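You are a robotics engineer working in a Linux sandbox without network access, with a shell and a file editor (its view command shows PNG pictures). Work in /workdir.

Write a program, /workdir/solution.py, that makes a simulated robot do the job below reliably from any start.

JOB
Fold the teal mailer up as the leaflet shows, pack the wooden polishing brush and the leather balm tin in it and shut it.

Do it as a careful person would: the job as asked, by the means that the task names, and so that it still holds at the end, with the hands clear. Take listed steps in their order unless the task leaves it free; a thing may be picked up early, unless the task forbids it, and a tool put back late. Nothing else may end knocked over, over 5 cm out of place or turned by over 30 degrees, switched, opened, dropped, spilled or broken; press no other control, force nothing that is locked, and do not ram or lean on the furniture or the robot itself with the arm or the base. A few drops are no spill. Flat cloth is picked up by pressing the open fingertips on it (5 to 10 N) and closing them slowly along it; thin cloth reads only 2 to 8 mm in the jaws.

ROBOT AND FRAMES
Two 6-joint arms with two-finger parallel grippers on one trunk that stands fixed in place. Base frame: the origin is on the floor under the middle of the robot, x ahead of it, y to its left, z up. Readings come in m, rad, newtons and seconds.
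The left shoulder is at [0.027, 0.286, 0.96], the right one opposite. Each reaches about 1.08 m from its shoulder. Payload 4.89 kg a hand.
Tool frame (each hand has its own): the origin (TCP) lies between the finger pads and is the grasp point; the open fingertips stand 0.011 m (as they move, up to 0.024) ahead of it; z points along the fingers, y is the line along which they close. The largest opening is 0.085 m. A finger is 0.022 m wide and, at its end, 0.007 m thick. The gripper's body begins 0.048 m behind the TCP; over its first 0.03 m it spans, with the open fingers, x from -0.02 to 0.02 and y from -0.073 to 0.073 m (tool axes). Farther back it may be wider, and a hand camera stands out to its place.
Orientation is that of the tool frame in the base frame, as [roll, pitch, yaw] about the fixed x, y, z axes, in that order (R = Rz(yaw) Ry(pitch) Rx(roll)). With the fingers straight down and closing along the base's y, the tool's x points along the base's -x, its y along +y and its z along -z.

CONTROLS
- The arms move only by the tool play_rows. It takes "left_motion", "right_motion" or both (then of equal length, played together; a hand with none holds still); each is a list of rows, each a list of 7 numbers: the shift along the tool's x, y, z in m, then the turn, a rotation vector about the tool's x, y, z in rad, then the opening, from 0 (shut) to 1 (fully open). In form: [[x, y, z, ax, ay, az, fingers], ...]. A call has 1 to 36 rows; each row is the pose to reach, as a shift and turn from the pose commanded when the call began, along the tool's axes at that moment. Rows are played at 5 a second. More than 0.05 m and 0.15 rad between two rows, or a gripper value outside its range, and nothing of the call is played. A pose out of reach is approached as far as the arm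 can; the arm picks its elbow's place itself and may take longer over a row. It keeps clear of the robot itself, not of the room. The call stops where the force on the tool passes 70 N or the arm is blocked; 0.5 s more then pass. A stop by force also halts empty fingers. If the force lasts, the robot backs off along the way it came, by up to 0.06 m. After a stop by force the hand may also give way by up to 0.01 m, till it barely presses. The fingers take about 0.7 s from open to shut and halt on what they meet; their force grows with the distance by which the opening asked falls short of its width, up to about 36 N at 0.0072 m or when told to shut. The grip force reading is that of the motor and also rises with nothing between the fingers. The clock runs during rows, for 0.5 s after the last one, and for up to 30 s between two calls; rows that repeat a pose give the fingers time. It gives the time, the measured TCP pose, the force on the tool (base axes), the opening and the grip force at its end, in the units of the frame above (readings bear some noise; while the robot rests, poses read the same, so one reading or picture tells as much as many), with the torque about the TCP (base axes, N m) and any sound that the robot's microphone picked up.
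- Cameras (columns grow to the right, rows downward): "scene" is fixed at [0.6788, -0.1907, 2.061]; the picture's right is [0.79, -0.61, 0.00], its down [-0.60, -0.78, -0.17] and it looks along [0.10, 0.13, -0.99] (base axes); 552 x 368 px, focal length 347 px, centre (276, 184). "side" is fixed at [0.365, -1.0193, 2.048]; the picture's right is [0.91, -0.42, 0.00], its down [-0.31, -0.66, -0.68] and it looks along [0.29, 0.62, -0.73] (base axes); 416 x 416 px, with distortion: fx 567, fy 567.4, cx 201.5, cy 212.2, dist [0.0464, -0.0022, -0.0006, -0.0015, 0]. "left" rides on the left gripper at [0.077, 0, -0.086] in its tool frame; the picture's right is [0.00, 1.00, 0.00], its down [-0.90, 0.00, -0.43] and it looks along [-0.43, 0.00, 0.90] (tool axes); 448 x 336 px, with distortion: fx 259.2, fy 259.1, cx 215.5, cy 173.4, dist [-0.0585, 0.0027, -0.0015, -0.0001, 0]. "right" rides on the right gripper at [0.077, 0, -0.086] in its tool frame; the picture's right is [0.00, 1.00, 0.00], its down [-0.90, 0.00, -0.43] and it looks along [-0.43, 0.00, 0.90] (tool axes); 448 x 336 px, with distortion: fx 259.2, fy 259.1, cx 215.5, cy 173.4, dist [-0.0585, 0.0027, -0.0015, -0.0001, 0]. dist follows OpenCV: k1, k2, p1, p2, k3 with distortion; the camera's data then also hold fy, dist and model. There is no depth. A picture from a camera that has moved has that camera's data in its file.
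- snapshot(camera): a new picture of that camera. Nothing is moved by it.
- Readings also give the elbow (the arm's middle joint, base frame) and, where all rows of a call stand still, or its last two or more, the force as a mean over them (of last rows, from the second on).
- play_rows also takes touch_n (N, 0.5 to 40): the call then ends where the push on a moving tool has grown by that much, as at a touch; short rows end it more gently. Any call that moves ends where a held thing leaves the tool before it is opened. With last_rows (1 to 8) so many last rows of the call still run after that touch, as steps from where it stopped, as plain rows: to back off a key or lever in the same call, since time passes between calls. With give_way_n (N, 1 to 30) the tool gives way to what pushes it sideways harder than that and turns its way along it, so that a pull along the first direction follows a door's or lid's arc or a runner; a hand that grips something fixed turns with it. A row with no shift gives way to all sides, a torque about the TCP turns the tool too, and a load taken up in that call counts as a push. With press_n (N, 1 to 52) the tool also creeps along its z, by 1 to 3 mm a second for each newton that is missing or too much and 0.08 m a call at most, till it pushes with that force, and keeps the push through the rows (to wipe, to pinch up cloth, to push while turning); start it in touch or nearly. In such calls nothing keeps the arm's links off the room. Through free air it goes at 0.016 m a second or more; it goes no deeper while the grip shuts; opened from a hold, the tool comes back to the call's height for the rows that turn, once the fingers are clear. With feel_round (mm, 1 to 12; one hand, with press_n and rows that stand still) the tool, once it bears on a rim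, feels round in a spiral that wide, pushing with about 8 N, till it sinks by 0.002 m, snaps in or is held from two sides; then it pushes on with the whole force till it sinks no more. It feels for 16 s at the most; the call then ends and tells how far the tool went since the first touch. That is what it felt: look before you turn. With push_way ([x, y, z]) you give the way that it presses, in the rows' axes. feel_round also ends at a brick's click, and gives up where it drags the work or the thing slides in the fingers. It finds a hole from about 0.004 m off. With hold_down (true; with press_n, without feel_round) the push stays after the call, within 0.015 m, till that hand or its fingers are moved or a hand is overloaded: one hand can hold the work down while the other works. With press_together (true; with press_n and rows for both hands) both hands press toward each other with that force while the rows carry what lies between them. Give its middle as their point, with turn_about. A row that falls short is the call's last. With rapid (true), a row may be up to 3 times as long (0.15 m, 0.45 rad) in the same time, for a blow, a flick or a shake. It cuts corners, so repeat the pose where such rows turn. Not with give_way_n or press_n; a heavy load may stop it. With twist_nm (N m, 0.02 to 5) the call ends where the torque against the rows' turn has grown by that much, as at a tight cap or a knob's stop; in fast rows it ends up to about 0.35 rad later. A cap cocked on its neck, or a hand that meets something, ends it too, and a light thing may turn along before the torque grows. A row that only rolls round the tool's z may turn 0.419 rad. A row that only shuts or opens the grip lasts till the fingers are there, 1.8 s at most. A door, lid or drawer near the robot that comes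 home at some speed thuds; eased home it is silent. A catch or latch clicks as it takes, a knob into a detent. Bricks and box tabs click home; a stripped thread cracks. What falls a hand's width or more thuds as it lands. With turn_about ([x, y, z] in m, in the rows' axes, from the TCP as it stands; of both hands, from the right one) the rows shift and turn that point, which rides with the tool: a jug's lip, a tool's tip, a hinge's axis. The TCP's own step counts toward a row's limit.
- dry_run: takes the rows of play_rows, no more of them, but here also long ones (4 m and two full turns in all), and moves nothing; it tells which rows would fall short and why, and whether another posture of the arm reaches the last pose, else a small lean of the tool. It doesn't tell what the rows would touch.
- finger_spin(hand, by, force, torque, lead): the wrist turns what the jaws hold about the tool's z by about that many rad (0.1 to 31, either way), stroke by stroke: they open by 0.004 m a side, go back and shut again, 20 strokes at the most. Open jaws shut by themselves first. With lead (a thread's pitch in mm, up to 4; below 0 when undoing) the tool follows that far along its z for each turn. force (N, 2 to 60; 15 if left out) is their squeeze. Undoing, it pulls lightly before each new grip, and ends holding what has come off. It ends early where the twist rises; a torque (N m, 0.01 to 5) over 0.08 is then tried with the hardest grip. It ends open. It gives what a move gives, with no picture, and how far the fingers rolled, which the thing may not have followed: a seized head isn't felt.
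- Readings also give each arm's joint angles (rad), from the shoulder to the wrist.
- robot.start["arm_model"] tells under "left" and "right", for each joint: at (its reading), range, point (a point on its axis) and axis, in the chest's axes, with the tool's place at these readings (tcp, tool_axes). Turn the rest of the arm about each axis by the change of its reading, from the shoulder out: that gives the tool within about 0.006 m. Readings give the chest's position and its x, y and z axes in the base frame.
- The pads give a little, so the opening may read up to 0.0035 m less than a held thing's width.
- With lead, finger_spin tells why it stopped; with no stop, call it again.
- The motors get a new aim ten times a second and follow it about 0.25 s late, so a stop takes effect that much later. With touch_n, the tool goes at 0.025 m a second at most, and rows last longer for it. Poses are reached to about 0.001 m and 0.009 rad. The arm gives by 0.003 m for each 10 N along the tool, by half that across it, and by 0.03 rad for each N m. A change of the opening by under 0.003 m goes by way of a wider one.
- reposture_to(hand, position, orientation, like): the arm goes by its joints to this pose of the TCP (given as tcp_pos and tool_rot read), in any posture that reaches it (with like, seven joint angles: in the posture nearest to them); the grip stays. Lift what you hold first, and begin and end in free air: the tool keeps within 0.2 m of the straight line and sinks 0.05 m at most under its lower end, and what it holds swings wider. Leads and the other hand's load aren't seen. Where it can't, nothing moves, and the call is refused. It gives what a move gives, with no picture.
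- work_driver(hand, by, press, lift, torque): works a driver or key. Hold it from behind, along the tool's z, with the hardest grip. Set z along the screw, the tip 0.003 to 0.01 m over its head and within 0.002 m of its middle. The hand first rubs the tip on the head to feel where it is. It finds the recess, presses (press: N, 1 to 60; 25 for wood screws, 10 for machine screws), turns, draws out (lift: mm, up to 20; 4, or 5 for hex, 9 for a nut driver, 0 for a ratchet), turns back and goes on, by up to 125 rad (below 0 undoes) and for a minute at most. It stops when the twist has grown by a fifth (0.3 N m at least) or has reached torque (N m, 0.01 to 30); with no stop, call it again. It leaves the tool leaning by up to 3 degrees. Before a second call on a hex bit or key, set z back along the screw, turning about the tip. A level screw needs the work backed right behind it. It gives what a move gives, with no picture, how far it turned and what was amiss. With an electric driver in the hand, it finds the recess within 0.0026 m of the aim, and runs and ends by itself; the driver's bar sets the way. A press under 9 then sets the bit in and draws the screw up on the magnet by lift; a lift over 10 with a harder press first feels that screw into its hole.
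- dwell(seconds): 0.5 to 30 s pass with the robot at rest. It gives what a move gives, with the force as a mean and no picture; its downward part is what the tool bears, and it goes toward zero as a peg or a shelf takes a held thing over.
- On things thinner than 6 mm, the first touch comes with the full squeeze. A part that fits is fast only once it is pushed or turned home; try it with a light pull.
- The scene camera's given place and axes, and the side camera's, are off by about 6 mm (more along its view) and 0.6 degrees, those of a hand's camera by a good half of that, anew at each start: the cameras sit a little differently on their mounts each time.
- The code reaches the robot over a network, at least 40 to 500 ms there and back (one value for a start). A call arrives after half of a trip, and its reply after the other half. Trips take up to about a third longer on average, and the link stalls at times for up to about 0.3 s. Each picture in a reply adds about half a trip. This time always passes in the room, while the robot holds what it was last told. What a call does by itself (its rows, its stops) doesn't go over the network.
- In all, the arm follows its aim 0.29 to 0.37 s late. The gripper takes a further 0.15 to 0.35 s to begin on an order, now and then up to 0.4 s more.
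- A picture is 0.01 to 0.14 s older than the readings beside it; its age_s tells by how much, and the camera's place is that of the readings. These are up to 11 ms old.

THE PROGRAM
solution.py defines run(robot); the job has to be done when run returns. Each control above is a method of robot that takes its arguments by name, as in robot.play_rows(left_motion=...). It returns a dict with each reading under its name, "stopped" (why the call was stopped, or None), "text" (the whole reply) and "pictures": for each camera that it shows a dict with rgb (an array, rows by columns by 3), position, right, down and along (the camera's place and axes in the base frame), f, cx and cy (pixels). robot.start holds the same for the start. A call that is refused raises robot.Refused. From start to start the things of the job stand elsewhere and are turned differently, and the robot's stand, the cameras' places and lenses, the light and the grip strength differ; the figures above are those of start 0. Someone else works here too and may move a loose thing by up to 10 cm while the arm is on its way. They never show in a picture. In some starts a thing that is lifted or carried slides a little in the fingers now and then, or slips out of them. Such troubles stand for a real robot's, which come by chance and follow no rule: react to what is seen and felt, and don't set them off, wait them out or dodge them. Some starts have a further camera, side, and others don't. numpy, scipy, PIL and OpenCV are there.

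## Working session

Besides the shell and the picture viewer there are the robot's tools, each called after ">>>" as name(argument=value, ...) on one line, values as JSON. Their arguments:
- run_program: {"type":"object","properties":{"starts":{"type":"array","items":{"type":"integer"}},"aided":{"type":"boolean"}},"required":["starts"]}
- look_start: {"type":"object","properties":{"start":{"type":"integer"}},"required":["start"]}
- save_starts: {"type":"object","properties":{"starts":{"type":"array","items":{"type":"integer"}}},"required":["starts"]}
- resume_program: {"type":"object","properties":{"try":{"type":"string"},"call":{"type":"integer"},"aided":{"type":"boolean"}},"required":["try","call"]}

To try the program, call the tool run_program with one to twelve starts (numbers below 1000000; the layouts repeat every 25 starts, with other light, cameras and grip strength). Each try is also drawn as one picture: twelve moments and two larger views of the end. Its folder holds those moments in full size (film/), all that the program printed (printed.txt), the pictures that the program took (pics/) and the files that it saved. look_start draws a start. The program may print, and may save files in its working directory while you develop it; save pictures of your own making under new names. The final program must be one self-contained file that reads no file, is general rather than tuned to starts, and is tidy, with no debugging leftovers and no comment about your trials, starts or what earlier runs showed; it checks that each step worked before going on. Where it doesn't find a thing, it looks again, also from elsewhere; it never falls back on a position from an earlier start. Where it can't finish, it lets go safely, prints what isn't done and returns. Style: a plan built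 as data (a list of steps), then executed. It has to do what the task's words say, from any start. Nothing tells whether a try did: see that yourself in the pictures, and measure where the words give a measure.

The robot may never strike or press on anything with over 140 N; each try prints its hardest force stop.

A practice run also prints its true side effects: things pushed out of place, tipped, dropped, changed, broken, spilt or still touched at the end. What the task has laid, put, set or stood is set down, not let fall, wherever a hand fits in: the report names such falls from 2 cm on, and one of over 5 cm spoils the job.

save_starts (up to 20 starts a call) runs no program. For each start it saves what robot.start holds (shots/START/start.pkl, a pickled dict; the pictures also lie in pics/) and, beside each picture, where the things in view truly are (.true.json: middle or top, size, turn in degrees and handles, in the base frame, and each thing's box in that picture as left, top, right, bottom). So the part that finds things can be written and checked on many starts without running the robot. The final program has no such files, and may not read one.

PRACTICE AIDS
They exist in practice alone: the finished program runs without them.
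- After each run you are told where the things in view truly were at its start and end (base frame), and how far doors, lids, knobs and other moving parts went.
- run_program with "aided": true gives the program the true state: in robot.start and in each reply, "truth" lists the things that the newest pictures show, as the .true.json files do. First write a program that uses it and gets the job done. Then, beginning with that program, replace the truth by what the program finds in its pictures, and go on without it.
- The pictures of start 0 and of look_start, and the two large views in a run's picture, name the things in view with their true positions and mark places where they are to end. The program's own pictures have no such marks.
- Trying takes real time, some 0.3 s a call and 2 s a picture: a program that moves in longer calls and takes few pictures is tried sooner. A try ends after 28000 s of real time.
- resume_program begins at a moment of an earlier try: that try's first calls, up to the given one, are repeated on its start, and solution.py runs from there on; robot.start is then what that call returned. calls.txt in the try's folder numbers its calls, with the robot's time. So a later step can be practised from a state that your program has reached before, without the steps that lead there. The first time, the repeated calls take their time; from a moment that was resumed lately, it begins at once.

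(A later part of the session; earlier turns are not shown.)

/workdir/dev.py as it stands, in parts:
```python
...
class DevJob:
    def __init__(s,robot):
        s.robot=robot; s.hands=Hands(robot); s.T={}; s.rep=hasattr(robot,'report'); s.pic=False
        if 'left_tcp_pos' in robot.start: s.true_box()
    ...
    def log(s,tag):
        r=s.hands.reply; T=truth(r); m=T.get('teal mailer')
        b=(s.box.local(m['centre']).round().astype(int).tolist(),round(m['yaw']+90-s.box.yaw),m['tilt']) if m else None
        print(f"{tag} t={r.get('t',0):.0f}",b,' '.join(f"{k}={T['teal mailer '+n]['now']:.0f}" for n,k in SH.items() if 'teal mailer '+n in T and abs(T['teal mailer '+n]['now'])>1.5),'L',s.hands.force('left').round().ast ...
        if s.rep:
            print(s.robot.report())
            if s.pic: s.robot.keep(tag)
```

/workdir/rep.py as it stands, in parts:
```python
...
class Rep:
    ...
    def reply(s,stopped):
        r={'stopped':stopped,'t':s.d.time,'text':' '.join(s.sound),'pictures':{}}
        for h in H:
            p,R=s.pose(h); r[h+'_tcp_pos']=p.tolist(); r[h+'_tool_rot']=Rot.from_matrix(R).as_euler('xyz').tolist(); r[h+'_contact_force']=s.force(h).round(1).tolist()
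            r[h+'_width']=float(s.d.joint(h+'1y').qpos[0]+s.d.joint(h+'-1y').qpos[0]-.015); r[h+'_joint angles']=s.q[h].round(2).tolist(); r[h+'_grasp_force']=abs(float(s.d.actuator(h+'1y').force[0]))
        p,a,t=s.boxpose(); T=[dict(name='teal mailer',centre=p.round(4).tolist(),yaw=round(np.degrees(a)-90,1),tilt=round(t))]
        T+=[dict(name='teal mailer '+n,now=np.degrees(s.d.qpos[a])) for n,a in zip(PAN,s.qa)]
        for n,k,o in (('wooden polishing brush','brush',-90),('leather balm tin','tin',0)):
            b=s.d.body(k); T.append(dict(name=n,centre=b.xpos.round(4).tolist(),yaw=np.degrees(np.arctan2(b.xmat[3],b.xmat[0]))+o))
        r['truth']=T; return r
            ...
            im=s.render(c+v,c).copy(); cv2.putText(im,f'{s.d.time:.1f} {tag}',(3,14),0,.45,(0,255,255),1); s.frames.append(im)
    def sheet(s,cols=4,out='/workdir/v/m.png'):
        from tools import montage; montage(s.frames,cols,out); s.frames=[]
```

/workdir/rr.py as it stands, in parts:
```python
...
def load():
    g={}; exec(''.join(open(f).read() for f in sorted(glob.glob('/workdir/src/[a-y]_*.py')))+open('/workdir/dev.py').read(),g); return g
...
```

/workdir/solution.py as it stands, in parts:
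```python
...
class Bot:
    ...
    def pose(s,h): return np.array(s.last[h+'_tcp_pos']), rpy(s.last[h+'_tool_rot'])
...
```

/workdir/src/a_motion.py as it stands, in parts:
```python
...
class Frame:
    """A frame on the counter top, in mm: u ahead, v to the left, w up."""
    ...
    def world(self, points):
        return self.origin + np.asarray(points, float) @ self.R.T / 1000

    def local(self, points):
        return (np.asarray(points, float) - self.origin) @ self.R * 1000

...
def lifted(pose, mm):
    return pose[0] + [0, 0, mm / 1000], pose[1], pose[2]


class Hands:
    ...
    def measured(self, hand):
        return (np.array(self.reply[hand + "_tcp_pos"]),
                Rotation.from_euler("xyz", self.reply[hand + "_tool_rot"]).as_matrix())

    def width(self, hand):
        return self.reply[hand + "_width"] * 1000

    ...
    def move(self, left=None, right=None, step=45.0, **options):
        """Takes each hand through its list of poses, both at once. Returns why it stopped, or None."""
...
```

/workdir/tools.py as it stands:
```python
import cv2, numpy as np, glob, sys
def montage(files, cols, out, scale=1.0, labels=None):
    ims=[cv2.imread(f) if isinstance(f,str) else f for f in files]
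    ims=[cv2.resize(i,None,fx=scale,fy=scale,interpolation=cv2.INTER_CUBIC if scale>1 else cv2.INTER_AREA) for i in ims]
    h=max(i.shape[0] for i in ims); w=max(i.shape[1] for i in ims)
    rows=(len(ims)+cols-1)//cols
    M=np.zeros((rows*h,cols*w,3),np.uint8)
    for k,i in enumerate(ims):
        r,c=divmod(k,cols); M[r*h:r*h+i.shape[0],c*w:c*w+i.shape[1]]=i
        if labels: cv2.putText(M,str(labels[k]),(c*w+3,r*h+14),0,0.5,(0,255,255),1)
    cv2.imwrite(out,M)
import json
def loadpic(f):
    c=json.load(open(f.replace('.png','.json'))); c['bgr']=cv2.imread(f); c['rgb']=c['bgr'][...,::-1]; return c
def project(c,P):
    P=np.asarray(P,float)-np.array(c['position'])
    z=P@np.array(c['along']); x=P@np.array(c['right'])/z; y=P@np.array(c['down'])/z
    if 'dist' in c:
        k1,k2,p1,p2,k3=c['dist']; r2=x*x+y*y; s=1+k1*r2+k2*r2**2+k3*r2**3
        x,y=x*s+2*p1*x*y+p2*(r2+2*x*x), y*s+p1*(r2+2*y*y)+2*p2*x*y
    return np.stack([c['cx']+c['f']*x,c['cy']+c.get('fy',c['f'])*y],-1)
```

```bash
cd /workdir; cat > mk.sh <<'E'
#!/bin/bash
# usage: mk.sh exp.py  -> solution.py for an aided experiment
cat src/[a-y]_*.py dev.py "$1" > solution.py; python3 -m py_compile solution.py
E
chmod +x mk.sh; cat > e_drag.py <<'E'

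def run(robot):
    j=DevJob(robot); b=j.box; H=j.hands
    def st(tag):
        j.log(tag)
        for h in HANDS:
            p,R=H.measured(h); print('    ',h,b.local(p).round(1),round(np.degrees(np.arctan2(R[1,0],R[0,0]))-b.yaw,1),round(H.width(h),1))
    def F(du,dv,da):
        p=b.world([du,dv,0]); return Frame(*p,b.yaw+da)
    if abs(b.yaw)<5:   # one hand
        for N in (6,):
            at=lambda f,w:f.pose((0,0,w),180,gap=JAWS)
            H.move(left=[at(b,60),at(b,8)]); H.move(left=[at(b,2.5)]*2,press_n=N); st('pressed')
            H.move(left=[at(F(-30,0,0),1)],step=8,press_n=N); st('x')
            H.move(left=[at(F(-30,30,0),1)],step=8,press_n=N); st('y')
            H.move(left=[at(F(-30,30,a),1) for a in (4,8,12,16,20)],press_n=N); st('rot')
    elif b.yaw>0:   # one hand, harder
        for N in (18,):
            at=lambda f,w:f.pose((0,0,w),180,gap=JAWS)
            H.move(left=[at(b,60),at(b,8)]); H.move(left=[at(b,2.5)]*2,press_n=N); st('pressed')
            H.move(left=[at(F(-30,0,0),-2)],step=8,press_n=N); st('x')
            H.move(left=[at(F(-30,30,0),-2)],step=8,press_n=N); st('y')
            H.move(left=[at(F(-30,30,-a),-2) for a in (4,8,12,16,20)],press_n=N); st('rot')
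    else:
        N=8
        at=lambda f,w,s:f.pose((0,135,w),180,gap=0,side=s)
        H.move(left=[at(b,60,1),at(b,8,1)],right=[at(b,60,-1),at(b,8,-1)]); H.move(left=[at(b,2.5,1)]*2,right=[at(b,2.5,-1)]*2,press_n=N); st('pressed')
        H.move(left=[at(F(-30,0,0),1,1)],right=[at(F(-30,0,0),1,-1)],step=8,press_n=N); st('x')
        H.move(left=[at(F(-30,30,0),1,1)],right=[at(F(-30,30,0),1,-1)],step=8,press_n=N); st('y')
        H.move(left=[at(F(-30,30,a),1,1) for a in (4,8,12,16,20,24,28)],right=[at(F(-30,30,a),1,-1) for a in (4,8,12,16,20,24,28)],press_n=N); st('rot')
    H.move(left=[lifted(H.aim['left'],80)],right=[lifted(H.aim['right'],80)]); st('up')
E
./mk.sh e_drag.py
```

```text
(no output)
```

>>> run_program(starts=[9,0,3], aided=true)

```text
start 9: the program crashed; ended at 4 s after 3 calls; force stops 0; side effects: care box is still touched; picture: runs/010_start9/film.png
truly, at the start (base frame, m): teal mailer middle [0.73, -0.089, 0.821], turned -89.0 degrees; wooden polishing brush middle [0.785, -0.373, 0.834], turned -78.0 degrees; teal mailer inside top [0.734, -0.089, 0.823], turned -89.0 degrees; leather balm tin middle [0.757, 0.315, 0.832], turned -65.0 degrees; teal mailer right front ear middle [0.638, -0.22, 0.821], turned to -0.0 degrees (shut 90.0, open 0.0); teal mailer front wall middle [0.635, -0.091, 0.821], turned to 0.0 degrees (shut 90.0, open 0.0); teal mailer left inner wall middle [0.726, 0.115, 0.821], turned to 0.0 degrees (shut 90.0, open 0.0); teal mailer left front ear middle [0.633, 0.037, 0.821], turned to -0.0 degrees (shut 90.0, open 0.0); teal mailer left wall top middle [0.726, 0.081, 0.821], turned to 0.0 degrees (shut 90.0, open 0.0); teal mailer right wall top middle [0.733, -0.259, 0.821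], turned to 0.0 degrees (shut 90.0, open 0.0); teal mailer right outer wall middle [0.733, -0.224, 0.821], turned to 0.0 degrees (shut 90.0, open 0.0); teal mailer right inner wall middle [0.734, -0.293, 0.821], turned to 0.0 degrees (shut 90.0, open 0.0); teal mailer left outer wall middle [0.727, 0.046, 0.821], turned to 0.0 degrees (shut 90.0, open 0.0); teal mailer left back ear middle [0.821, 0.041, 0.821], turned to 0.0 degrees (shut 90.0, open 0.0); teal mailer right back ear middle [0.827, -0.216, 0.821], turned to 0.0 degrees (shut 90.0, open 0.0); teal mailer back wall middle [0.825, -0.087, 0.821], turned to -0.0 degrees (shut 90.0, open 0.0)
truly, at the end (base frame, m): teal mailer middle [0.73, -0.089, 0.821], turned -89.0 degrees; wooden polishing brush middle [0.785, -0.373, 0.834], turned -78.0 degrees; teal mailer inside top [0.734, -0.089, 0.823], turned -89.0 degrees; leather balm tin middle [0.757, 0.315, 0.832], turned -65.0 degrees; teal mailer front wall middle [0.635, -0.091, 0.821], turned to 0.0 degrees (shut 90.0, open 0.0); teal mailer back wall middle [0.825, -0.087, 0.821], turned to 0.0 degrees (shut 90.0, open 0.0); teal mailer left outer wall middle [0.727, 0.046, 0.821], turned to 0.0 degrees (shut 90.0, open 0.0); teal mailer right outer wall middle [0.733, -0.224, 0.821], turned to 0.0 degrees (shut 90.0, open 0.0); teal mailer left back ear middle [0.821, 0.041, 0.821], turned to 0.0 degrees (shut 90.0, open 0.0); teal mailer left front ear middle [0.633, 0.037, 0.821], turned to 0.0 degrees (shut 90.0, open 0.0); teal mailer right back ear middle [0.827, -0.216, 0.821], turned to 0.0 degrees (shut 90.0, open 0.0); teal mailer right front ear middle [0.638, -0.22, 0.821], turned to 0.0 degrees (shut 90.0, open 0.0); teal mailer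 left wall top middle [0.726, 0.081, 0.822], turned to -0.0 degrees (shut 90.0, open 0.0); teal mailer right wall top middle [0.733, -0.259, 0.821], turned to -0.0 degrees (shut 90.0, open 0.0); teal mailer lid middle [0.919, -0.085, 0.821], turned to -0.0 degrees (shut 90.0, open 0.0); lace drawer middle [0.76, -0.217, 0.686], slid to 0.0 (shut 0.0, open 0.36)
truly, parts that move: teal mailer right front ear turns from 90 (shut) to 0 (open) degrees: -0 at the start, -0 to -0 on the way, 0 at the end; teal mailer front wall turns from 90 (shut) to 0 (open) degrees: 0 at the start, 0 to 0 on the way, 0 at the end; teal mailer left inner wall turns from 90 (shut) to 0 (open) degrees: 0 at the start, 0 to 0 on the way, 0 at the end; teal mailer left front ear turns from 90 (shut) to 0 (open) degrees: -0 at the start, -0 to -0 on the way, 0 at the end; teal mailer left wall top turns from 90 (shut) to 0 (open) degrees: 0 at the start, 0 to 0 on the way, -0 at the end; teal mailer right wall top turns from 90 (shut) to 0 (open) degrees: 0 at the start, 0 to 0 on the way, -0 at the end; teal mailer right outer wall turns from 90 (shut) to 0 (open) degrees: 0 at the start, 0 to 0 on the way, 0 at the end; teal mailer right inner wall turns from 90 (shut) to 0 (open) degrees: 0 at the start, 0 to 0 on the way, 0 at the end
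pressed t=4 ([0, 0, 1], 0, 0)  L [-2, 2, 8] R [0, 0, 1] 
Traceback (most recent call last):
  File "solution.py", line 189, in run
    H.move(left=[at(b,60),at(b,8)]); H.move(left=[at(b,2.5)]*2,press_n=N); st('pressed')
                                                                           ~~^^^^^^^^^^^
  File "solution.py", line 181, in st
    j.log(tag)
    ~~~~~^^^^^
  File "solution.py", line 175, in log
    print(s.robot.report())
          ~~~~~~~~~~~~~~^^
Refused: no such method

start 0: the program crashed; ended at 5 s after 3 calls; force stops 0; side effects: care box is still touched; picture: runs/010_start0/film.png
truly, at the start (base frame, m): teal mailer middle [0.723, -0.018, 0.821], turned -75.0 degrees; wooden polishing brush middle [0.771, -0.364, 0.834], turned -119.0 degrees; teal mailer inside top [0.726, -0.017, 0.823], turned -75.0 degrees; leather balm tin middle [0.752, 0.274, 0.832], turned -93.0 degrees; teal mailer left front ear middle [0.599, 0.083, 0.821], turned to -0.0 degrees (shut 90.0, open 0.0); teal mailer left inner wall middle [0.671, 0.179, 0.821], turned to 0.0 degrees (shut 90.0, open 0.0); teal mailer left wall top middle [0.68, 0.146, 0.821], turned to 0.0 degrees (shut 90.0, open 0.0); teal mailer left outer wall middle [0.688, 0.113, 0.821], turned to 0.0 degrees (shut 90.0, open 0.0); teal mailer front wall middle [0.63, -0.042, 0.821], turned to 0.0 degrees (shut 90.0, open 0.0); teal mailer left back ear middle [0.781, 0.13, 0.821], turned to 0.0 degrees (shut 90.0, open 0.0); teal mailer back wall middle [0.815, 0.006, 0.821], turned to -0.0 degrees (shut 90.0, open 0.0); yellow polishing cloth middle [0.741, -0.625, 0.842]; teal mailer left lid wing middle [0.878, 0.142, 0.821], turned to 0.0 degrees (shut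 90.0, open 0.0)
truly, at the end (base frame, m): teal mailer middle [0.723, -0.018, 0.821], turned -75.0 degrees; wooden polishing brush middle [0.771, -0.364, 0.834], turned -119.0 degrees; teal mailer inside top [0.726, -0.017, 0.823], turned -75.0 degrees; leather balm tin middle [0.752, 0.274, 0.832], turned -93.0 degrees; teal mailer back wall middle [0.815, 0.006, 0.821], turned to 0.0 degrees (shut 90.0, open 0.0); teal mailer front wall middle [0.63, -0.042, 0.821], turned to 0.0 degrees (shut 90.0, open 0.0); teal mailer right outer wall middle [0.757, -0.149, 0.821], turned to 0.0 degrees (shut 90.0, open 0.0); teal mailer left outer wall middle [0.688, 0.113, 0.821], turned to 0.0 degrees (shut 90.0, open 0.0); teal mailer right back ear middle [0.846, -0.119, 0.821], turned to 0.0 degrees (shut 90.0, open 0.0); teal mailer left back ear middle [0.781, 0.13, 0.821], turned to 0.0 degrees (shut 90.0, open 0.0); teal mailer right front ear middle [0.664, -0.166, 0.821], turned to 0.0 degrees (shut 90.0, open 0.0); teal mailer left front ear middle [0.599, 0.082, 0.821], turned to 0.0 degrees (shut 90.0, open 0.0); teal mailer right wall top middle [0.766, -0.182, 0.821], turned to -0.0 degrees (shut 90.0, open 0.0); teal mailer left wall top middle [0.68, 0.146, 0.822], turned to -0.0 degrees (shut 90.0, open 0.0); teal mailer lid middle [0.906, 0.03, 0.822], turned to -0.0 degrees (shut 90.0, open 0.0); teal mailer right inner wall middle [0.774, -0.216, 0.822], turned to -0.0 degrees (shut 90.0, open 0.0)
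truly, parts that move: teal mailer left front ear turns from 90 (shut) to 0 (open) degrees: -0 at the start, -0 to -0 on the way, 0 at the end; teal mailer left inner wall turns from 90 (shut) to 0 (open) degrees: 0 at the start, 0 to 0 on the way, 0 at the end; teal mailer left wall top turns from 90 (shut) to 0 (open) degrees: 0 at the start, 0 to 0 on the way, -0 at the end; teal mailer left outer wall turns from 90 (shut) to 0 (open) degrees: 0 at the start, 0 to 0 on the way, 0 at the end; teal mailer front wall turns from 90 (shut) to 0 (open) degrees: 0 at the start, 0 to 0 on the way, 0 at the end; teal mailer left back ear turns from 90 (shut) to 0 (open) degrees: 0 at the start, 0 to 0 on the way, 0 at the end; teal mailer back wall turns from 90 (shut) to 0 (open) degrees: -0 at the start, -0 to -0 on the way, 0 at the end; teal mailer left lid wing turns from 90 (shut) to 0 (open) degrees: 0 at the start, 0 to 0 on the way, 0 at the end
pressed t=4 ([0, 0, 1], 0, 0)  L [-4, 2, 19] R [0, 0, 0] 
Traceback (most recent call last):
  File "solution.py", line 196, in run
    H.move(left=[at(b,60),at(b,8)]); H.move(left=[at(b,2.5)]*2,press_n=N); st('pressed')
                                                                           ~~^^^^^^^^^^^
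  File "solution.py", line 181, in st
    j.log(tag)
    ~~~~~^^^^^
  File "solution.py", line 175, in log
    print(s.robot.report())
          ~~~~~~~~~~~~~~^^
Refused: no such method

start 3: the program crashed; ended at 4 s after 3 calls; force stops 0; side effects: care box right side is still touched; care box left side is still touched; picture: runs/010_start3/film.png
truly, at the start (base frame, m): teal mailer middle [0.746, -0.016, 0.821], turned -118.0 degrees; wooden polishing brush middle [0.742, -0.357, 0.834], turned -74.0 degrees; teal mailer inside top [0.75, -0.018, 0.823], turned -118.0 degrees; leather balm tin middle [0.774, 0.289, 0.832], turned -94.0 degrees; teal mailer left front ear middle [0.724, 0.142, 0.821], turned to -0.0 degrees (shut 90.0, open 0.0); teal mailer right inner wall middle [0.65, -0.196, 0.821], turned to 0.0 degrees (shut 90.0, open 0.0); teal mailer right wall top middle [0.666, -0.166, 0.821], turned to 0.0 degrees (shut 90.0, open 0.0); teal mailer right outer wall middle [0.682, -0.135, 0.821], turned to 0.0 degrees (shut 90.0, open 0.0); teal mailer right front ear middle [0.602, -0.085, 0.821], turned to -0.0 degrees (shut 90.0, open 0.0); teal mailer left inner wall middle [0.843, 0.164, 0.821], turned to 0.0 degrees (shut 90.0, open 0.0); teal mailer left wall top middle [0.826, 0.134, 0.821], turned to 0.0 degrees (shut 90.0, open 0.0); teal mailer left outer wall middle [0.81, 0.103, 0.821], turned to 0.0 degrees (shut 90.0, open 0.0); teal mailer front wall middle [0.662, 0.029, 0.821], turned to 0.0 degrees (shut 90.0, open 0.0); teal mailer right back ear middle [0.768, -0.174, 0.821], turned to 0.0 degrees (shut 90.0, open 0.0); brush drawer middle [0.76, 0.345, 0.686], slid to 0.0 (shut 0.0, open 0.36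); teal mailer right lid wing middle [0.86, -0.208, 0.821], turned to 0.0 degrees (shut 90.0, open 0.0)
truly, at the end (base frame, m): teal mailer middle [0.746, -0.016, 0.821], turned -118.0 degrees; wooden polishing brush middle [0.742, -0.357, 0.834], turned -74.0 degrees; teal mailer inside top [0.75, -0.018, 0.823], turned -118.0 degrees; leather balm tin middle [0.774, 0.289, 0.832], turned -94.0 degrees; teal mailer right outer wall middle [0.682, -0.135, 0.821], turned to -0.0 degrees (shut 90.0, open 0.0); teal mailer left outer wall middle [0.81, 0.103, 0.821], turned to -0.0 degrees (shut 90.0, open 0.0); teal mailer left wall top middle [0.826, 0.134, 0.821], turned to 0.3 degrees (shut 90.0, open 0.0); teal mailer right wall top middle [0.666, -0.166, 0.821], turned to 0.4 degrees (shut 90.0, open 0.0); teal mailer left inner wall middle [0.843, 0.164, 0.822], turned to -0.0 degrees (shut 90.0, open 0.0); teal mailer right inner wall middle [0.65, -0.196, 0.822], turned to -0.0 degrees (shut 90.0, open 0.0); teal mailer right front ear middle [0.602, -0.085, 0.822], turned to 0.0 degrees (shut 90.0, open 0.0); teal mailer left back ear middle [0.89, 0.053, 0.822], turned to 0.0 degrees (shut 90.0, open 0.0); teal mailer left front ear middle [0.724, 0.142, 0.822], turned to 0.0 degrees (shut 90.0, open 0.0); teal mailer right back ear middle [0.768, -0.174, 0.822], turned to 0.0 degrees (shut 90.0, open 0.0); teal mailer front wall middle [0.662, 0.029, 0.821], turned to 0.0 degrees (shut 90.0, open 0.0); teal mailer back wall middle [0.83, -0.061, 0.821], turned to 0.0 degrees (shut 90.0, open 0.0)
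truly, parts that move: teal mailer left front ear turns from 90 (shut) to 0 (open) degrees: -0 at the start, -0 to -0 on the way, 0 at the end; teal mailer right inner wall turns from 90 (shut) to 0 (open) degrees: 0 at the start, 0 to 0 on the way, -0 at the end; teal mailer right wall top turns from 90 (shut) to 0 (open) degrees: 0 at the start, 0 to 0.4 on the way, 0.4 at the end; teal mailer right outer wall turns from 90 (shut) to 0 (open) degrees: 0 at the start, 0 to 0 on the way, -0 at the end; teal mailer right front ear turns from 90 (shut) to 0 (open) degrees: -0 at the start, -0 to -0 on the way, 0 at the end; teal mailer left inner wall turns from 90 (shut) to 0 (open) degrees: 0 at the start, 0 to 0 on the way, -0 at the end; teal mailer left wall top turns from 90 (shut) to 0 (open) degrees: 0 at the start, 0 to 0.3 on the way, 0.3 at the end; teal mailer left outer wall turns from 90 (shut) to 0 (open) degrees: 0 at the start, 0 to 0 on the way, -0 at the end
pressed t=4 ([0, 0, 1], 0, 0)  L [-2, 1, 13] R [-4, -1, 15] 
Traceback (most recent call last):
  File "solution.py", line 203, in run
    H.move(left=[at(b,60,1),at(b,8,1)],right=[at(b,60,-1),at(b,8,-1)]); H.move(left=[at(b,2.5,1)]*2,right=[at(b,2.5,-1)]*2,press_n=N); st('pressed')
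                                                                                                                                       ~~^^^^^^^^^^^
  File "solution.py", line 181, in st
    j.log(tag)
    ~~~~~^^^^^
  File "solution.py", line 175, in log
    print(s.robot.report())
          ~~~~~~~~~~~~~~^^
Refused: no such method
```

```bash
cd /workdir; tail -n 30 runs/01[0-2]*/printed.txt
```

```text
==> runs/010_start0/printed.txt <==
pressed t=4 ([0, 0, 1], 0, 0)  L [-4, 2, 19] R [0, 0, 0] 
Traceback (most recent call last):
  File "solution.py", line 196, in run
    H.move(left=[at(b,60),at(b,8)]); H.move(left=[at(b,2.5)]*2,press_n=N); st('pressed')
                                                                           ~~^^^^^^^^^^^
  File "solution.py", line 181, in st
    j.log(tag)
    ~~~~~^^^^^
  File "solution.py", line 175, in log
    print(s.robot.report())
          ~~~~~~~~~~~~~~^^
Refused: no such method

==> runs/010_start3/printed.txt <==
pressed t=4 ([0, 0, 1], 0, 0)  L [-2, 1, 13] R [-4, -1, 15] 
Traceback (most recent call last):
  File "solution.py", line 203, in run
    H.move(left=[at(b,60,1),at(b,8,1)],right=[at(b,60,-1),at(b,8,-1)]); H.move(left=[at(b,2.5,1)]*2,right=[at(b,2.5,-1)]*2,press_n=N); st('pressed')
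                                                                                                                                       ~~^^^^^^^^^^^
  File "solution.py", line 181, in st
    j.log(tag)
    ~~~~~^^^^^
  File "solution.py", line 175, in log
    print(s.robot.report())
          ~~~~~~~~~~~~~~^^
Refused: no such method

==> runs/010_start9/printed.txt <==
pressed t=4 ([0, 0, 1], 0, 0)  L [-2, 2, 8] R [0, 0, 1] 
Traceback (most recent call last):
  File "solution.py", line 189, in run
    H.move(left=[at(b,60),at(b,8)]); H.move(left=[at(b,2.5)]*2,press_n=N); st('pressed')
                                                                           ~~^^^^^^^^^^^
  File "solution.py", line 181, in st
    j.log(tag)
    ~~~~~^^^^^
  File "solution.py", line 175, in log
    print(s.robot.report())
          ~~~~~~~~~~~~~~^^
Refused: no such method
```

```bash
cd /workdir; ls -l --time-style=full-iso runs/010_*/printed.txt runs/010_*/film.png runs/010_*/calls.txt| awk '{print $7,$9}'; sed -i "s/s.rep=hasattr(robot,'report')/s.rep=type(robot).__name__=='Rep'/" dev.py; ./mk.sh e_drag.py
```

```text
00:00:00.000000000 runs/010_start0/calls.txt
00:00:00.000000000 runs/010_start0/film.png
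18:39:10.106489764 runs/010_start0/printed.txt
00:00:00.000000000 runs/010_start3/calls.txt
00:00:00.000000000 runs/010_start3/film.png
18:39:08.514489702 runs/010_start3/printed.txt
00:00:00.000000000 runs/010_start9/calls.txt
00:00:00.000000000 runs/010_start9/film.png
18:39:07.206489651 runs/010_start9/printed.txt
```

>>> run_program(starts=[9,0,3], aided=true)

```text
start 9: the program ran to its end; ended at 11 s after 6 calls; force stops 0; side effects: none; picture: runs/011_start9/film.png
truly, at the start (base frame, m): teal mailer middle [0.73, -0.089, 0.821], turned -89.0 degrees; wooden polishing brush middle [0.785, -0.373, 0.834], turned -78.0 degrees; teal mailer inside top [0.734, -0.089, 0.823], turned -89.0 degrees; leather balm tin middle [0.757, 0.315, 0.832], turned -65.0 degrees; teal mailer right front ear middle [0.638, -0.22, 0.821], turned to -0.0 degrees (shut 90.0, open 0.0); teal mailer front wall middle [0.635, -0.091, 0.821], turned to 0.0 degrees (shut 90.0, open 0.0); teal mailer left inner wall middle [0.726, 0.115, 0.821], turned to 0.0 degrees (shut 90.0, open 0.0); teal mailer left front ear middle [0.633, 0.037, 0.821], turned to -0.0 degrees (shut 90.0, open 0.0); teal mailer left wall top middle [0.726, 0.081, 0.821], turned to 0.0 degrees (shut 90.0, open 0.0); teal mailer right wall top middle [0.733, -0.259, 0.821], turned to 0.0 degrees (shut 90.0, open 0.0); teal mailer right outer wall middle [0.733, -0.224, 0.821], turned to 0.0 degrees (shut 90.0, open 0.0); teal mailer right inner wall middle [0.734, -0.293, 0.821], turned to 0.0 degrees (shut 90.0, open 0.0); teal mailer left outer wall middle [0.727, 0.046, 0.821], turned to 0.0 degrees (shut 90.0, open 0.0); teal mailer left back ear middle [0.821, 0.041,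 0.821], turned to 0.0 degrees (shut 90.0, open 0.0); teal mailer right back ear middle [0.827, -0.216, 0.821], turned to 0.0 degrees (shut 90.0, open 0.0); teal mailer back wall middle [0.825, -0.087, 0.821], turned to -0.0 degrees (shut 90.0, open 0.0)
truly, at the end (base frame, m): teal mailer middle [0.707, -0.073, 0.821], turned -89.0 degrees; wooden polishing brush middle [0.785, -0.373, 0.834], turned -78.0 degrees; teal mailer inside top [0.711, -0.073, 0.823], turned -89.0 degrees; leather balm tin middle [0.757, 0.315, 0.832], turned -65.0 degrees; teal mailer front wall middle [0.612, -0.075, 0.822], turned to 0.1 degrees (shut 90.0, open 0.0); teal mailer back wall middle [0.803, -0.071, 0.822], turned to 0.0 degrees (shut 90.0, open 0.0); teal mailer left outer wall middle [0.704, 0.062, 0.822], turned to 0.1 degrees (shut 90.0, open 0.0); teal mailer left front ear middle [0.61, 0.053, 0.822], turned to 0.0 degrees (shut 90.0, open 0.0); teal mailer right outer wall middle [0.71, -0.208, 0.822], turned to 0.0 degrees (shut 90.0, open 0.0); teal mailer left back ear middle [0.798, 0.058, 0.822], turned to 0.0 degrees (shut 90.0, open 0.0); teal mailer left wall top middle [0.703, 0.097, 0.822], turned to 0.0 degrees (shut 90.0, open 0.0); teal mailer right front ear middle [0.616, -0.204, 0.822], turned to 0.0 degrees (shut 90.0, open 0.0); teal mailer right back ear middle [0.804, -0.2, 0.822], turned to 0.2 degrees (shut 90.0, open 0.0); teal mailer right wall top middle [0.711, -0.243, 0.822], turned to -0.0 degrees (shut 90.0, open 0.0); teal mailer left inner wall middle [0.703, 0.131, 0.822], turned to -0.0 degrees (shut 90.0, open 0.0); teal mailer lid middle [0.896, -0.069, 0.822], turned to -0.0 degrees (shut 90.0, open 0.0)
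truly, parts that move: teal mailer right front ear turns from 90 (shut) to 0 (open) degrees: -0 at the start, -0 to -0 on the way, 0 at the end; teal mailer front wall turns from 90 (shut) to 0 (open) degrees: 0 at the start, 0 to 0.1 on the way, 0.1 at the end; teal mailer left inner wall turns from 90 (shut) to 0 (open) degrees: 0 at the start, 0 to 0 on the way, -0 at the end; teal mailer left front ear turns from 90 (shut) to 0 (open) degrees: -0 at the start, -0 to -0 on the way, 0 at the end; teal mailer left wall top turns from 90 (shut) to 0 (open) degrees: 0 at the start, 0 to 0 on the way, 0 at the end; teal mailer right wall top turns from 90 (shut) to 0 (open) degrees: 0 at the start, 0 to 0 on the way, -0 at the end; teal mailer right outer wall turns from 90 (shut) to 0 (open) degrees: 0 at the start, 0 to 0.1 on the way, 0 at the end; teal mailer right inner wall turns from 90 (shut) to 0 (open) degrees: 0 at the start, 0 to 0 on the way, 0 at the end
pressed t=4 ([0, 0, 1], 0, 0)  L [-2, 2, 8] R [0, 0, 1] 
     left [ 0.5  0.9 13.6] -179.9 85.5
     right [-232.9 -160.   256.9] -181.0 85.2
x t=6 ([-24, -2, 1], 1, 0)  L [2, 1, 7] R [0, 0, 0] 
     left [-29.5  -0.2  13.4] -180.0 85.5
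     right [-232.8 -160.   256.9] -181.0 85.2
y t=8 ([-25, 15, 1], 0, 0)  L [0, -4, 7] R [1, -1, 1] 
     left [-31.1  28.9  13.3] -180.1 86.0
     right [-232.8 -160.   256.9] -181.0 85.2
rot t=9 ([-23, 16, 1], 0, 0)  L [-1, -1, 6] R [0, 0, 0] 
     left [-30.   30.2  13.5] -160.6 85.7
     right [-232.8 -160.   256.9] -181.0 85.2
up t=11 ([-23, 16, 1], 0, 0)  L [0, 0, 0] R [0, -1, 0] 
     left [-29.9  30.2  89.6] -160.0 85.3
     right [-232.3 -159.4  336. ] -181.0 85.2

start 0: the program ran to its end; ended at 13 s after 6 calls; force stops 0; side effects: none; picture: runs/011_start0/film.png
truly, at the start (base frame, m): teal mailer middle [0.723, -0.018, 0.821], turned -75.0 degrees; wooden polishing brush middle [0.771, -0.364, 0.834], turned -119.0 degrees; teal mailer inside top [0.726, -0.017, 0.823], turned -75.0 degrees; leather balm tin middle [0.752, 0.274, 0.832], turned -93.0 degrees; teal mailer left front ear middle [0.599, 0.083, 0.821], turned to -0.0 degrees (shut 90.0, open 0.0); teal mailer left inner wall middle [0.671, 0.179, 0.821], turned to 0.0 degrees (shut 90.0, open 0.0); teal mailer left wall top middle [0.68, 0.146, 0.821], turned to 0.0 degrees (shut 90.0, open 0.0); teal mailer left outer wall middle [0.688, 0.113, 0.821], turned to 0.0 degrees (shut 90.0, open 0.0); teal mailer front wall middle [0.63, -0.042, 0.821], turned to 0.0 degrees (shut 90.0, open 0.0); teal mailer left back ear middle [0.781, 0.13, 0.821], turned to 0.0 degrees (shut 90.0, open 0.0); teal mailer back wall middle [0.815, 0.006, 0.821], turned to -0.0 degrees (shut 90.0, open 0.0); yellow polishing cloth middle [0.741, -0.625, 0.842]; teal mailer left lid wing middle [0.878, 0.142, 0.821], turned to 0.0 degrees (shut 90.0, open 0.0)
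truly, at the end (base frame, m): teal mailer middle [0.687, -0.009, 0.821], turned -76.0 degrees; wooden polishing brush middle [0.771, -0.364, 0.834], turned -119.0 degrees; teal mailer inside top [0.69, -0.008, 0.823], turned -76.0 degrees; leather balm tin middle [0.752, 0.274, 0.832], turned -93.0 degrees; teal mailer back wall middle [0.779, 0.015, 0.821], turned to 0.0 degrees (shut 90.0, open 0.0); teal mailer front wall middle [0.594, -0.032, 0.822], turned to 0.3 degrees (shut 90.0, open 0.0); teal mailer left outer wall middle [0.654, 0.122, 0.822], turned to 0.1 degrees (shut 90.0, open 0.0); teal mailer left back ear middle [0.747, 0.139, 0.822], turned to 0.2 degrees (shut 90.0, open 0.0); teal mailer left front ear middle [0.564, 0.093, 0.822], turned to 0.2 degrees (shut 90.0, open 0.0); teal mailer right outer wall middle [0.719, -0.139, 0.822], turned to 0.2 degrees (shut 90.0, open 0.0); teal mailer left wall top middle [0.645, 0.156, 0.822], turned to -0.0 degrees (shut 90.0, open 0.0); teal mailer right back ear middle [0.809, -0.11, 0.822], turned to 0.0 degrees (shut 90.0, open 0.0); teal mailer right front ear middle [0.626, -0.156, 0.822], turned to 0.3 degrees (shut 90.0, open 0.0); teal mailer right wall top middle [0.728, -0.173, 0.822], turned to -0.1 degrees (shut 90.0, open 0.0); teal mailer left inner wall middle [0.637, 0.189, 0.822], turned to -0.0 degrees (shut 90.0, open 0.0); teal mailer lid middle [0.87, 0.038, 0.822], turned to 0.0 degrees (shut 90.0, open 0.0)
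truly, parts that move: teal mailer left front ear turns from 90 (shut) to 0 (open) degrees: -0 at the start, -0 to 0.2 on the way, 0.2 at the end; teal mailer left inner wall turns from 90 (shut) to 0 (open) degrees: 0 at the start, 0 to 0 on the way, -0 at the end; teal mailer left wall top turns from 90 (shut) to 0 (open) degrees: 0 at the start, 0 to 0 on the way, -0 at the end; teal mailer left outer wall turns from 90 (shut) to 0 (open) degrees: 0 at the start, 0 to 0.5 on the way, 0.1 at the end; teal mailer front wall turns from 90 (shut) to 0 (open) degrees: 0 at the start, 0 to 0.3 on the way, 0.3 at the end; teal mailer left back ear turns from 90 (shut) to 0 (open) degrees: 0 at the start, 0 to 0.2 on the way, 0.2 at the end; teal mailer back wall turns from 90 (shut) to 0 (open) degrees: -0 at the start, -0 to 0.1 on the way, 0 at the end; teal mailer left lid wing turns from 90 (shut) to 0 (open) degrees: 0 at the start, 0 to 0 on the way, 0 at the end
pressed t=4 ([0, 0, 1], 0, 0)  L [-4, 3, 19] R [0, 0, 0] 
     left [ 1.   0.3 13.2] -180.0 85.6
     right [-493.9 -499.9  249.7] -195.0 85.0
x t=7 ([-25, -2, 1], 0, 0)  L [7, 3, 18] R [-1, 0, 0] 
     left [-25.6  -0.7  10.4] -180.0 88.0
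     right [-493.6 -500.   249.6] -195.0 85.0
y t=9 ([-33, 17, 1], -1, 0)  L [2, -7, 16] R [1, 0, 0] 
     left [-33.3  27.2   9.2] -180.0 87.5
     right [-493.6 -500.1  249.5] -195.0 85.0
rot t=11 ([-32, 18, 1], -1, 0)  L [2, -1, 17] R [0, 0, 0] 
     left [-30.2  31.8   7.6] 160.7 88.0
     right [-493.7 -500.   249.6] -195.0 85.0
up t=12 ([-32, 18, 1], -1, 0)  L [2, -1, -2] R [1, 0, -1] stopped in row 2 (left hand): the held thing left the tool; 
     left [-30.6  33.8  33. ] 160.1 85.1
     right [-492.3 -499.4  284.4] -195.0 85.0

start 3: the program ran to its end; ended at 10 s after 6 calls; force stops 0; side effects: none; picture: runs/011_start3/film.png
truly, at the start (base frame, m): teal mailer middle [0.746, -0.016, 0.821], turned -118.0 degrees; wooden polishing brush middle [0.742, -0.357, 0.834], turned -74.0 degrees; teal mailer inside top [0.75, -0.018, 0.823], turned -118.0 degrees; leather balm tin middle [0.774, 0.289, 0.832], turned -94.0 degrees; teal mailer left front ear middle [0.724, 0.142, 0.821], turned to -0.0 degrees (shut 90.0, open 0.0); teal mailer right inner wall middle [0.65, -0.196, 0.821], turned to 0.0 degrees (shut 90.0, open 0.0); teal mailer right wall top middle [0.666, -0.166, 0.821], turned to 0.0 degrees (shut 90.0, open 0.0); teal mailer right outer wall middle [0.682, -0.135, 0.821], turned to 0.0 degrees (shut 90.0, open 0.0); teal mailer right front ear middle [0.602, -0.085, 0.821], turned to -0.0 degrees (shut 90.0, open 0.0); teal mailer left inner wall middle [0.843, 0.164, 0.821], turned to 0.0 degrees (shut 90.0, open 0.0); teal mailer left wall top middle [0.826, 0.134, 0.821], turned to 0.0 degrees (shut 90.0, open 0.0); teal mailer left outer wall middle [0.81, 0.103, 0.821], turned to 0.0 degrees (shut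 90.0, open 0.0); teal mailer front wall middle [0.662, 0.029, 0.821], turned to 0.0 degrees (shut 90.0, open 0.0); teal mailer right back ear middle [0.768, -0.174, 0.821], turned to 0.0 degrees (shut 90.0, open 0.0); brush drawer middle [0.76, 0.345, 0.686], slid to 0.0 (shut 0.0, open 0.36); teal mailer right lid wing middle [0.86, -0.208, 0.821], turned to 0.0 degrees (shut 90.0, open 0.0)
truly, at the end (base frame, m): teal mailer middle [0.739, 0.019, 0.822], turned -101.0 degrees; wooden polishing brush middle [0.742, -0.357, 0.834], turned -74.0 degrees; teal mailer inside top [0.743, 0.018, 0.823], turned -101.0 degrees; leather balm tin middle [0.774, 0.289, 0.832], turned -94.0 degrees; teal mailer right outer wall middle [0.714, -0.114, 0.822], turned to -0.0 degrees (shut 90.0, open 0.0); teal mailer left outer wall middle [0.764, 0.152, 0.822], turned to -0.0 degrees (shut 90.0, open 0.0); teal mailer left wall top middle [0.77, 0.186, 0.822], turned to 0.5 degrees (shut 90.0, open 0.0); teal mailer right wall top middle [0.708, -0.148, 0.822], turned to 0.7 degrees (shut 90.0, open 0.0); teal mailer left front ear middle [0.67, 0.163, 0.822], turned to 0.1 degrees (shut 90.0, open 0.0); teal mailer left inner wall middle [0.776, 0.22, 0.822], turned to -0.0 degrees (shut 90.0, open 0.0); teal mailer right back ear middle [0.808, -0.125, 0.822], turned to 0.1 degrees (shut 90.0, open 0.0); teal mailer right inner wall middle [0.701, -0.181, 0.822], turned to -0.0 degrees (shut 90.0, open 0.0); teal mailer right front ear middle [0.623, -0.09, 0.822], turned to 0.1 degrees (shut 90.0, open 0.0); teal mailer left back ear middle [0.855, 0.128, 0.822], turned to 0.0 degrees (shut 90.0, open 0.0); teal mailer back wall middle [0.833, 0.002, 0.822], turned to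 -0.0 degrees (shut 90.0, open 0.0); teal mailer front wall middle [0.645, 0.037, 0.822], turned to 0.1 degrees (shut 90.0, open 0.0)
truly, parts that move: teal mailer left front ear turns from 90 (shut) to 0 (open) degrees: -0 at the start, -0 to 0.1 on the way, 0.1 at the end; teal mailer right inner wall turns from 90 (shut) to 0 (open) degrees: 0 at the start, 0 to 0 on the way, -0 at the end; teal mailer right wall top turns from 90 (shut) to 0 (open) degrees: 0 at the start, 0 to 0.9 on the way, 0.7 at the end; teal mailer right outer wall turns from 90 (shut) to 0 (open) degrees: 0 at the start, 0 to 0 on the way, -0 at the end; teal mailer right front ear turns from 90 (shut) to 0 (open) degrees: -0 at the start, -0 to 0.1 on the way, 0.1 at the end; teal mailer left inner wall turns from 90 (shut) to 0 (open) degrees: 0 at the start, 0 to 0 on the way, -0 at the end; teal mailer left wall top turns from 90 (shut) to 0 (open) degrees: 0 at the start, 0 to 0.5 on the way, 0.5 at the end; teal mailer left outer wall turns from 90 (shut) to 0 (open) degrees: 0 at the start, 0 to 0 on the way, -0 at the end
pressed t=4 ([0, 0, 1], 0, 0)  L [-2, 1, 13] R [-4, -1, 15] 
     left [  0.5 133.9  26.6] 180.0 0.1
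     right [  -0.6 -133.4   26.5] 179.9 0.0
x t=5 ([-22, 1, 1], 0, 0)  L [3, -2, 8] R [4, -2, 10] 
     left [-28.2 135.2  26.8] 180.0 0.1
     right [ -27.9 -134.8   26.5] 179.9 0.0
y t=7 ([-23, 23, 1], 0, 0)  L [-2, -3, 8] R [-1, -3, 10] 
     left [-30.4 163.6  26.6] 179.9 0.1
     right [ -31.7 -106.7   26.6] 180.4 0.0
rot t=9 ([-23, 28, 1], 17, 0)  L [4, 0, 10] R [-3, -1, 7] 
     left [-92.9 152.1  26.6] -152.0 0.1
     right [ 32.7 -88.2  26.8] 207.5 0.0
up t=10 ([-23, 28, 2], 17, 0)  L [0, 1, 0] R [0, 0, 0] 
     left [-95.1 151.4 101.9] 207.9 0.1
     right [ 33.7 -87.4 104.1] -152.0 0.0
```

```bash
cd /workdir; tail -n 30 runs/011*/printed.txt;  ls -l --time-style=full-iso runs/011_*/film.png | awk '{print $7,$9}'
```

```text
==> runs/011_start0/printed.txt <==
pressed t=4 ([0, 0, 1], 0, 0)  L [-4, 3, 19] R [0, 0, 0] 
     left [ 1.   0.3 13.2] -180.0 85.6
     right [-493.9 -499.9  249.7] -195.0 85.0
x t=7 ([-25, -2, 1], 0, 0)  L [7, 3, 18] R [-1, 0, 0] 
     left [-25.6  -0.7  10.4] -180.0 88.0
     right [-493.6 -500.   249.6] -195.0 85.0
y t=9 ([-33, 17, 1], -1, 0)  L [2, -7, 16] R [1, 0, 0] 
     left [-33.3  27.2   9.2] -180.0 87.5
     right [-493.6 -500.1  249.5] -195.0 85.0
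rot t=11 ([-32, 18, 1], -1, 0)  L [2, -1, 17] R [0, 0, 0] 
     left [-30.2  31.8   7.6] 160.7 88.0
     right [-493.7 -500.   249.6] -195.0 85.0
up t=12 ([-32, 18, 1], -1, 0)  L [2, -1, -2] R [1, 0, -1] stopped in row 2 (left hand): the held thing left the tool; 
     left [-30.6  33.8  33. ] 160.1 85.1
     right [-492.3 -499.4  284.4] -195.0 85.0

==> runs/011_start3/printed.txt <==
pressed t=4 ([0, 0, 1], 0, 0)  L [-2, 1, 13] R [-4, -1, 15] 
     left [  0.5 133.9  26.6] 180.0 0.1
     right [  -0.6 -133.4   26.5] 179.9 0.0
x t=5 ([-22, 1, 1], 0, 0)  L [3, -2, 8] R [4, -2, 10] 
     left [-28.2 135.2  26.8] 180.0 0.1
     right [ -27.9 -134.8   26.5] 179.9 0.0
y t=7 ([-23, 23, 1], 0, 0)  L [-2, -3, 8] R [-1, -3, 10] 
     left [-30.4 163.6  26.6] 179.9 0.1
     right [ -31.7 -106.7   26.6] 180.4 0.0
rot t=9 ([-23, 28, 1], 17, 0)  L [4, 0, 10] R [-3, -1, 7] 
     left [-92.9 152.1  26.6] -152.0 0.1
     right [ 32.7 -88.2  26.8] 207.5 0.0
up t=10 ([-23, 28, 2], 17, 0)  L [0, 1, 0] R [0, 0, 0] 
     left [-95.1 151.4 101.9] 207.9 0.1
     right [ 33.7 -87.4 104.1] -152.0 0.0

==> runs/011_start9/printed.txt <==
pressed t=4 ([0, 0, 1], 0, 0)  L [-2, 2, 8] R [0, 0, 1] 
     left [ 0.5  0.9 13.6] -179.9 85.5
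     right [-232.9 -160.   256.9] -181.0 85.2
x t=6 ([-24, -2, 1], 1, 0)  L [2, 1, 7] R [0, 0, 0] 
     left [-29.5  -0.2  13.4] -180.0 85.5
     right [-232.8 -160.   256.9] -181.0 85.2
y t=8 ([-25, 15, 1], 0, 0)  L [0, -4, 7] R [1, -1, 1] 
     left [-31.1  28.9  13.3] -180.1 86.0
     right [-232.8 -160.   256.9] -181.0 85.2
rot t=9 ([-23, 16, 1], 0, 0)  L [-1, -1, 6] R [0, 0, 0] 
     left [-30.   30.2  13.5] -160.6 85.7
     right [-232.8 -160.   256.9] -181.0 85.2
up t=11 ([-23, 16, 1], 0, 0)  L [0, 0, 0] R [0, -1, 0] 
     left [-29.9  30.2  89.6] -160.0 85.3
     right [-232.3 -159.4  336. ] -181.0 85.2
00:00:00.000000000 runs/011_start0/film.png
00:00:00.000000000 runs/011_start3/film.png
00:00:00.000000000 runs/011_start9/film.png
```

```bash
cd /workdir; python3 -c "
import json,glob
for s in range(25):
    T={}
    for f in glob.glob(f'shots/{s}/pics/*.true.json'):
        t=json.load(open(f)); T.update({x['name']:x for x in (t if isinstance(t,list) else t['things'])})
    print(s,[(n[:12],T[n].get('centre')) for n in T if 'drawer' in n or 'spray' in n or 'leaflet' in n][:4])
"
```

```text
0 []
1 []
2 []
3 [('brush drawer', [0.76, 0.345, 0.686])]
4 []
5 []
6 []
7 []
8 []
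9 []
10 []
11 []
12 []
13 []
14 []
15 []
16 [('brush drawer', [0.76, 0.345, 0.686])]
17 []
18 []
19 []
20 []
21 []
22 []
23 []
24 []
```

```bash
cd /workdir; cat > /tmp/o.py <<'E'
import sys; sys.path.insert(0,'/workdir')
from tools import *
import pickle
ims=[]
for s in (0,1,2,5,6,8,12,14,18,20,22,23):
    c=dict(pickle.load(open(f'/workdir/shots/{s}/start.pkl','rb'))['pictures']['scene'])
    X,Y=np.meshgrid(np.arange(1.15,0.45,-.003),np.arange(.5,-.5,-.003),indexing='ij')
    uv=project(c,np.stack([X,Y,0*X+.82],-1)).astype(np.float32)
    im=cv2.remap(np.ascontiguousarray(c['rgb'][...,::-1]),uv[...,0],uv[...,1],cv2.INTER_LINEAR)
    r=int((1.15-.6)/.003); im[r,::6]=(0,0,255); cv2.putText(im,str(s),(3,14),0,.5,(0,255,255),1); ims.append(im)
montage(ims,4,'/workdir/v/m.png')
E
python3 /tmp/o.py
```

```text
(no output)
```

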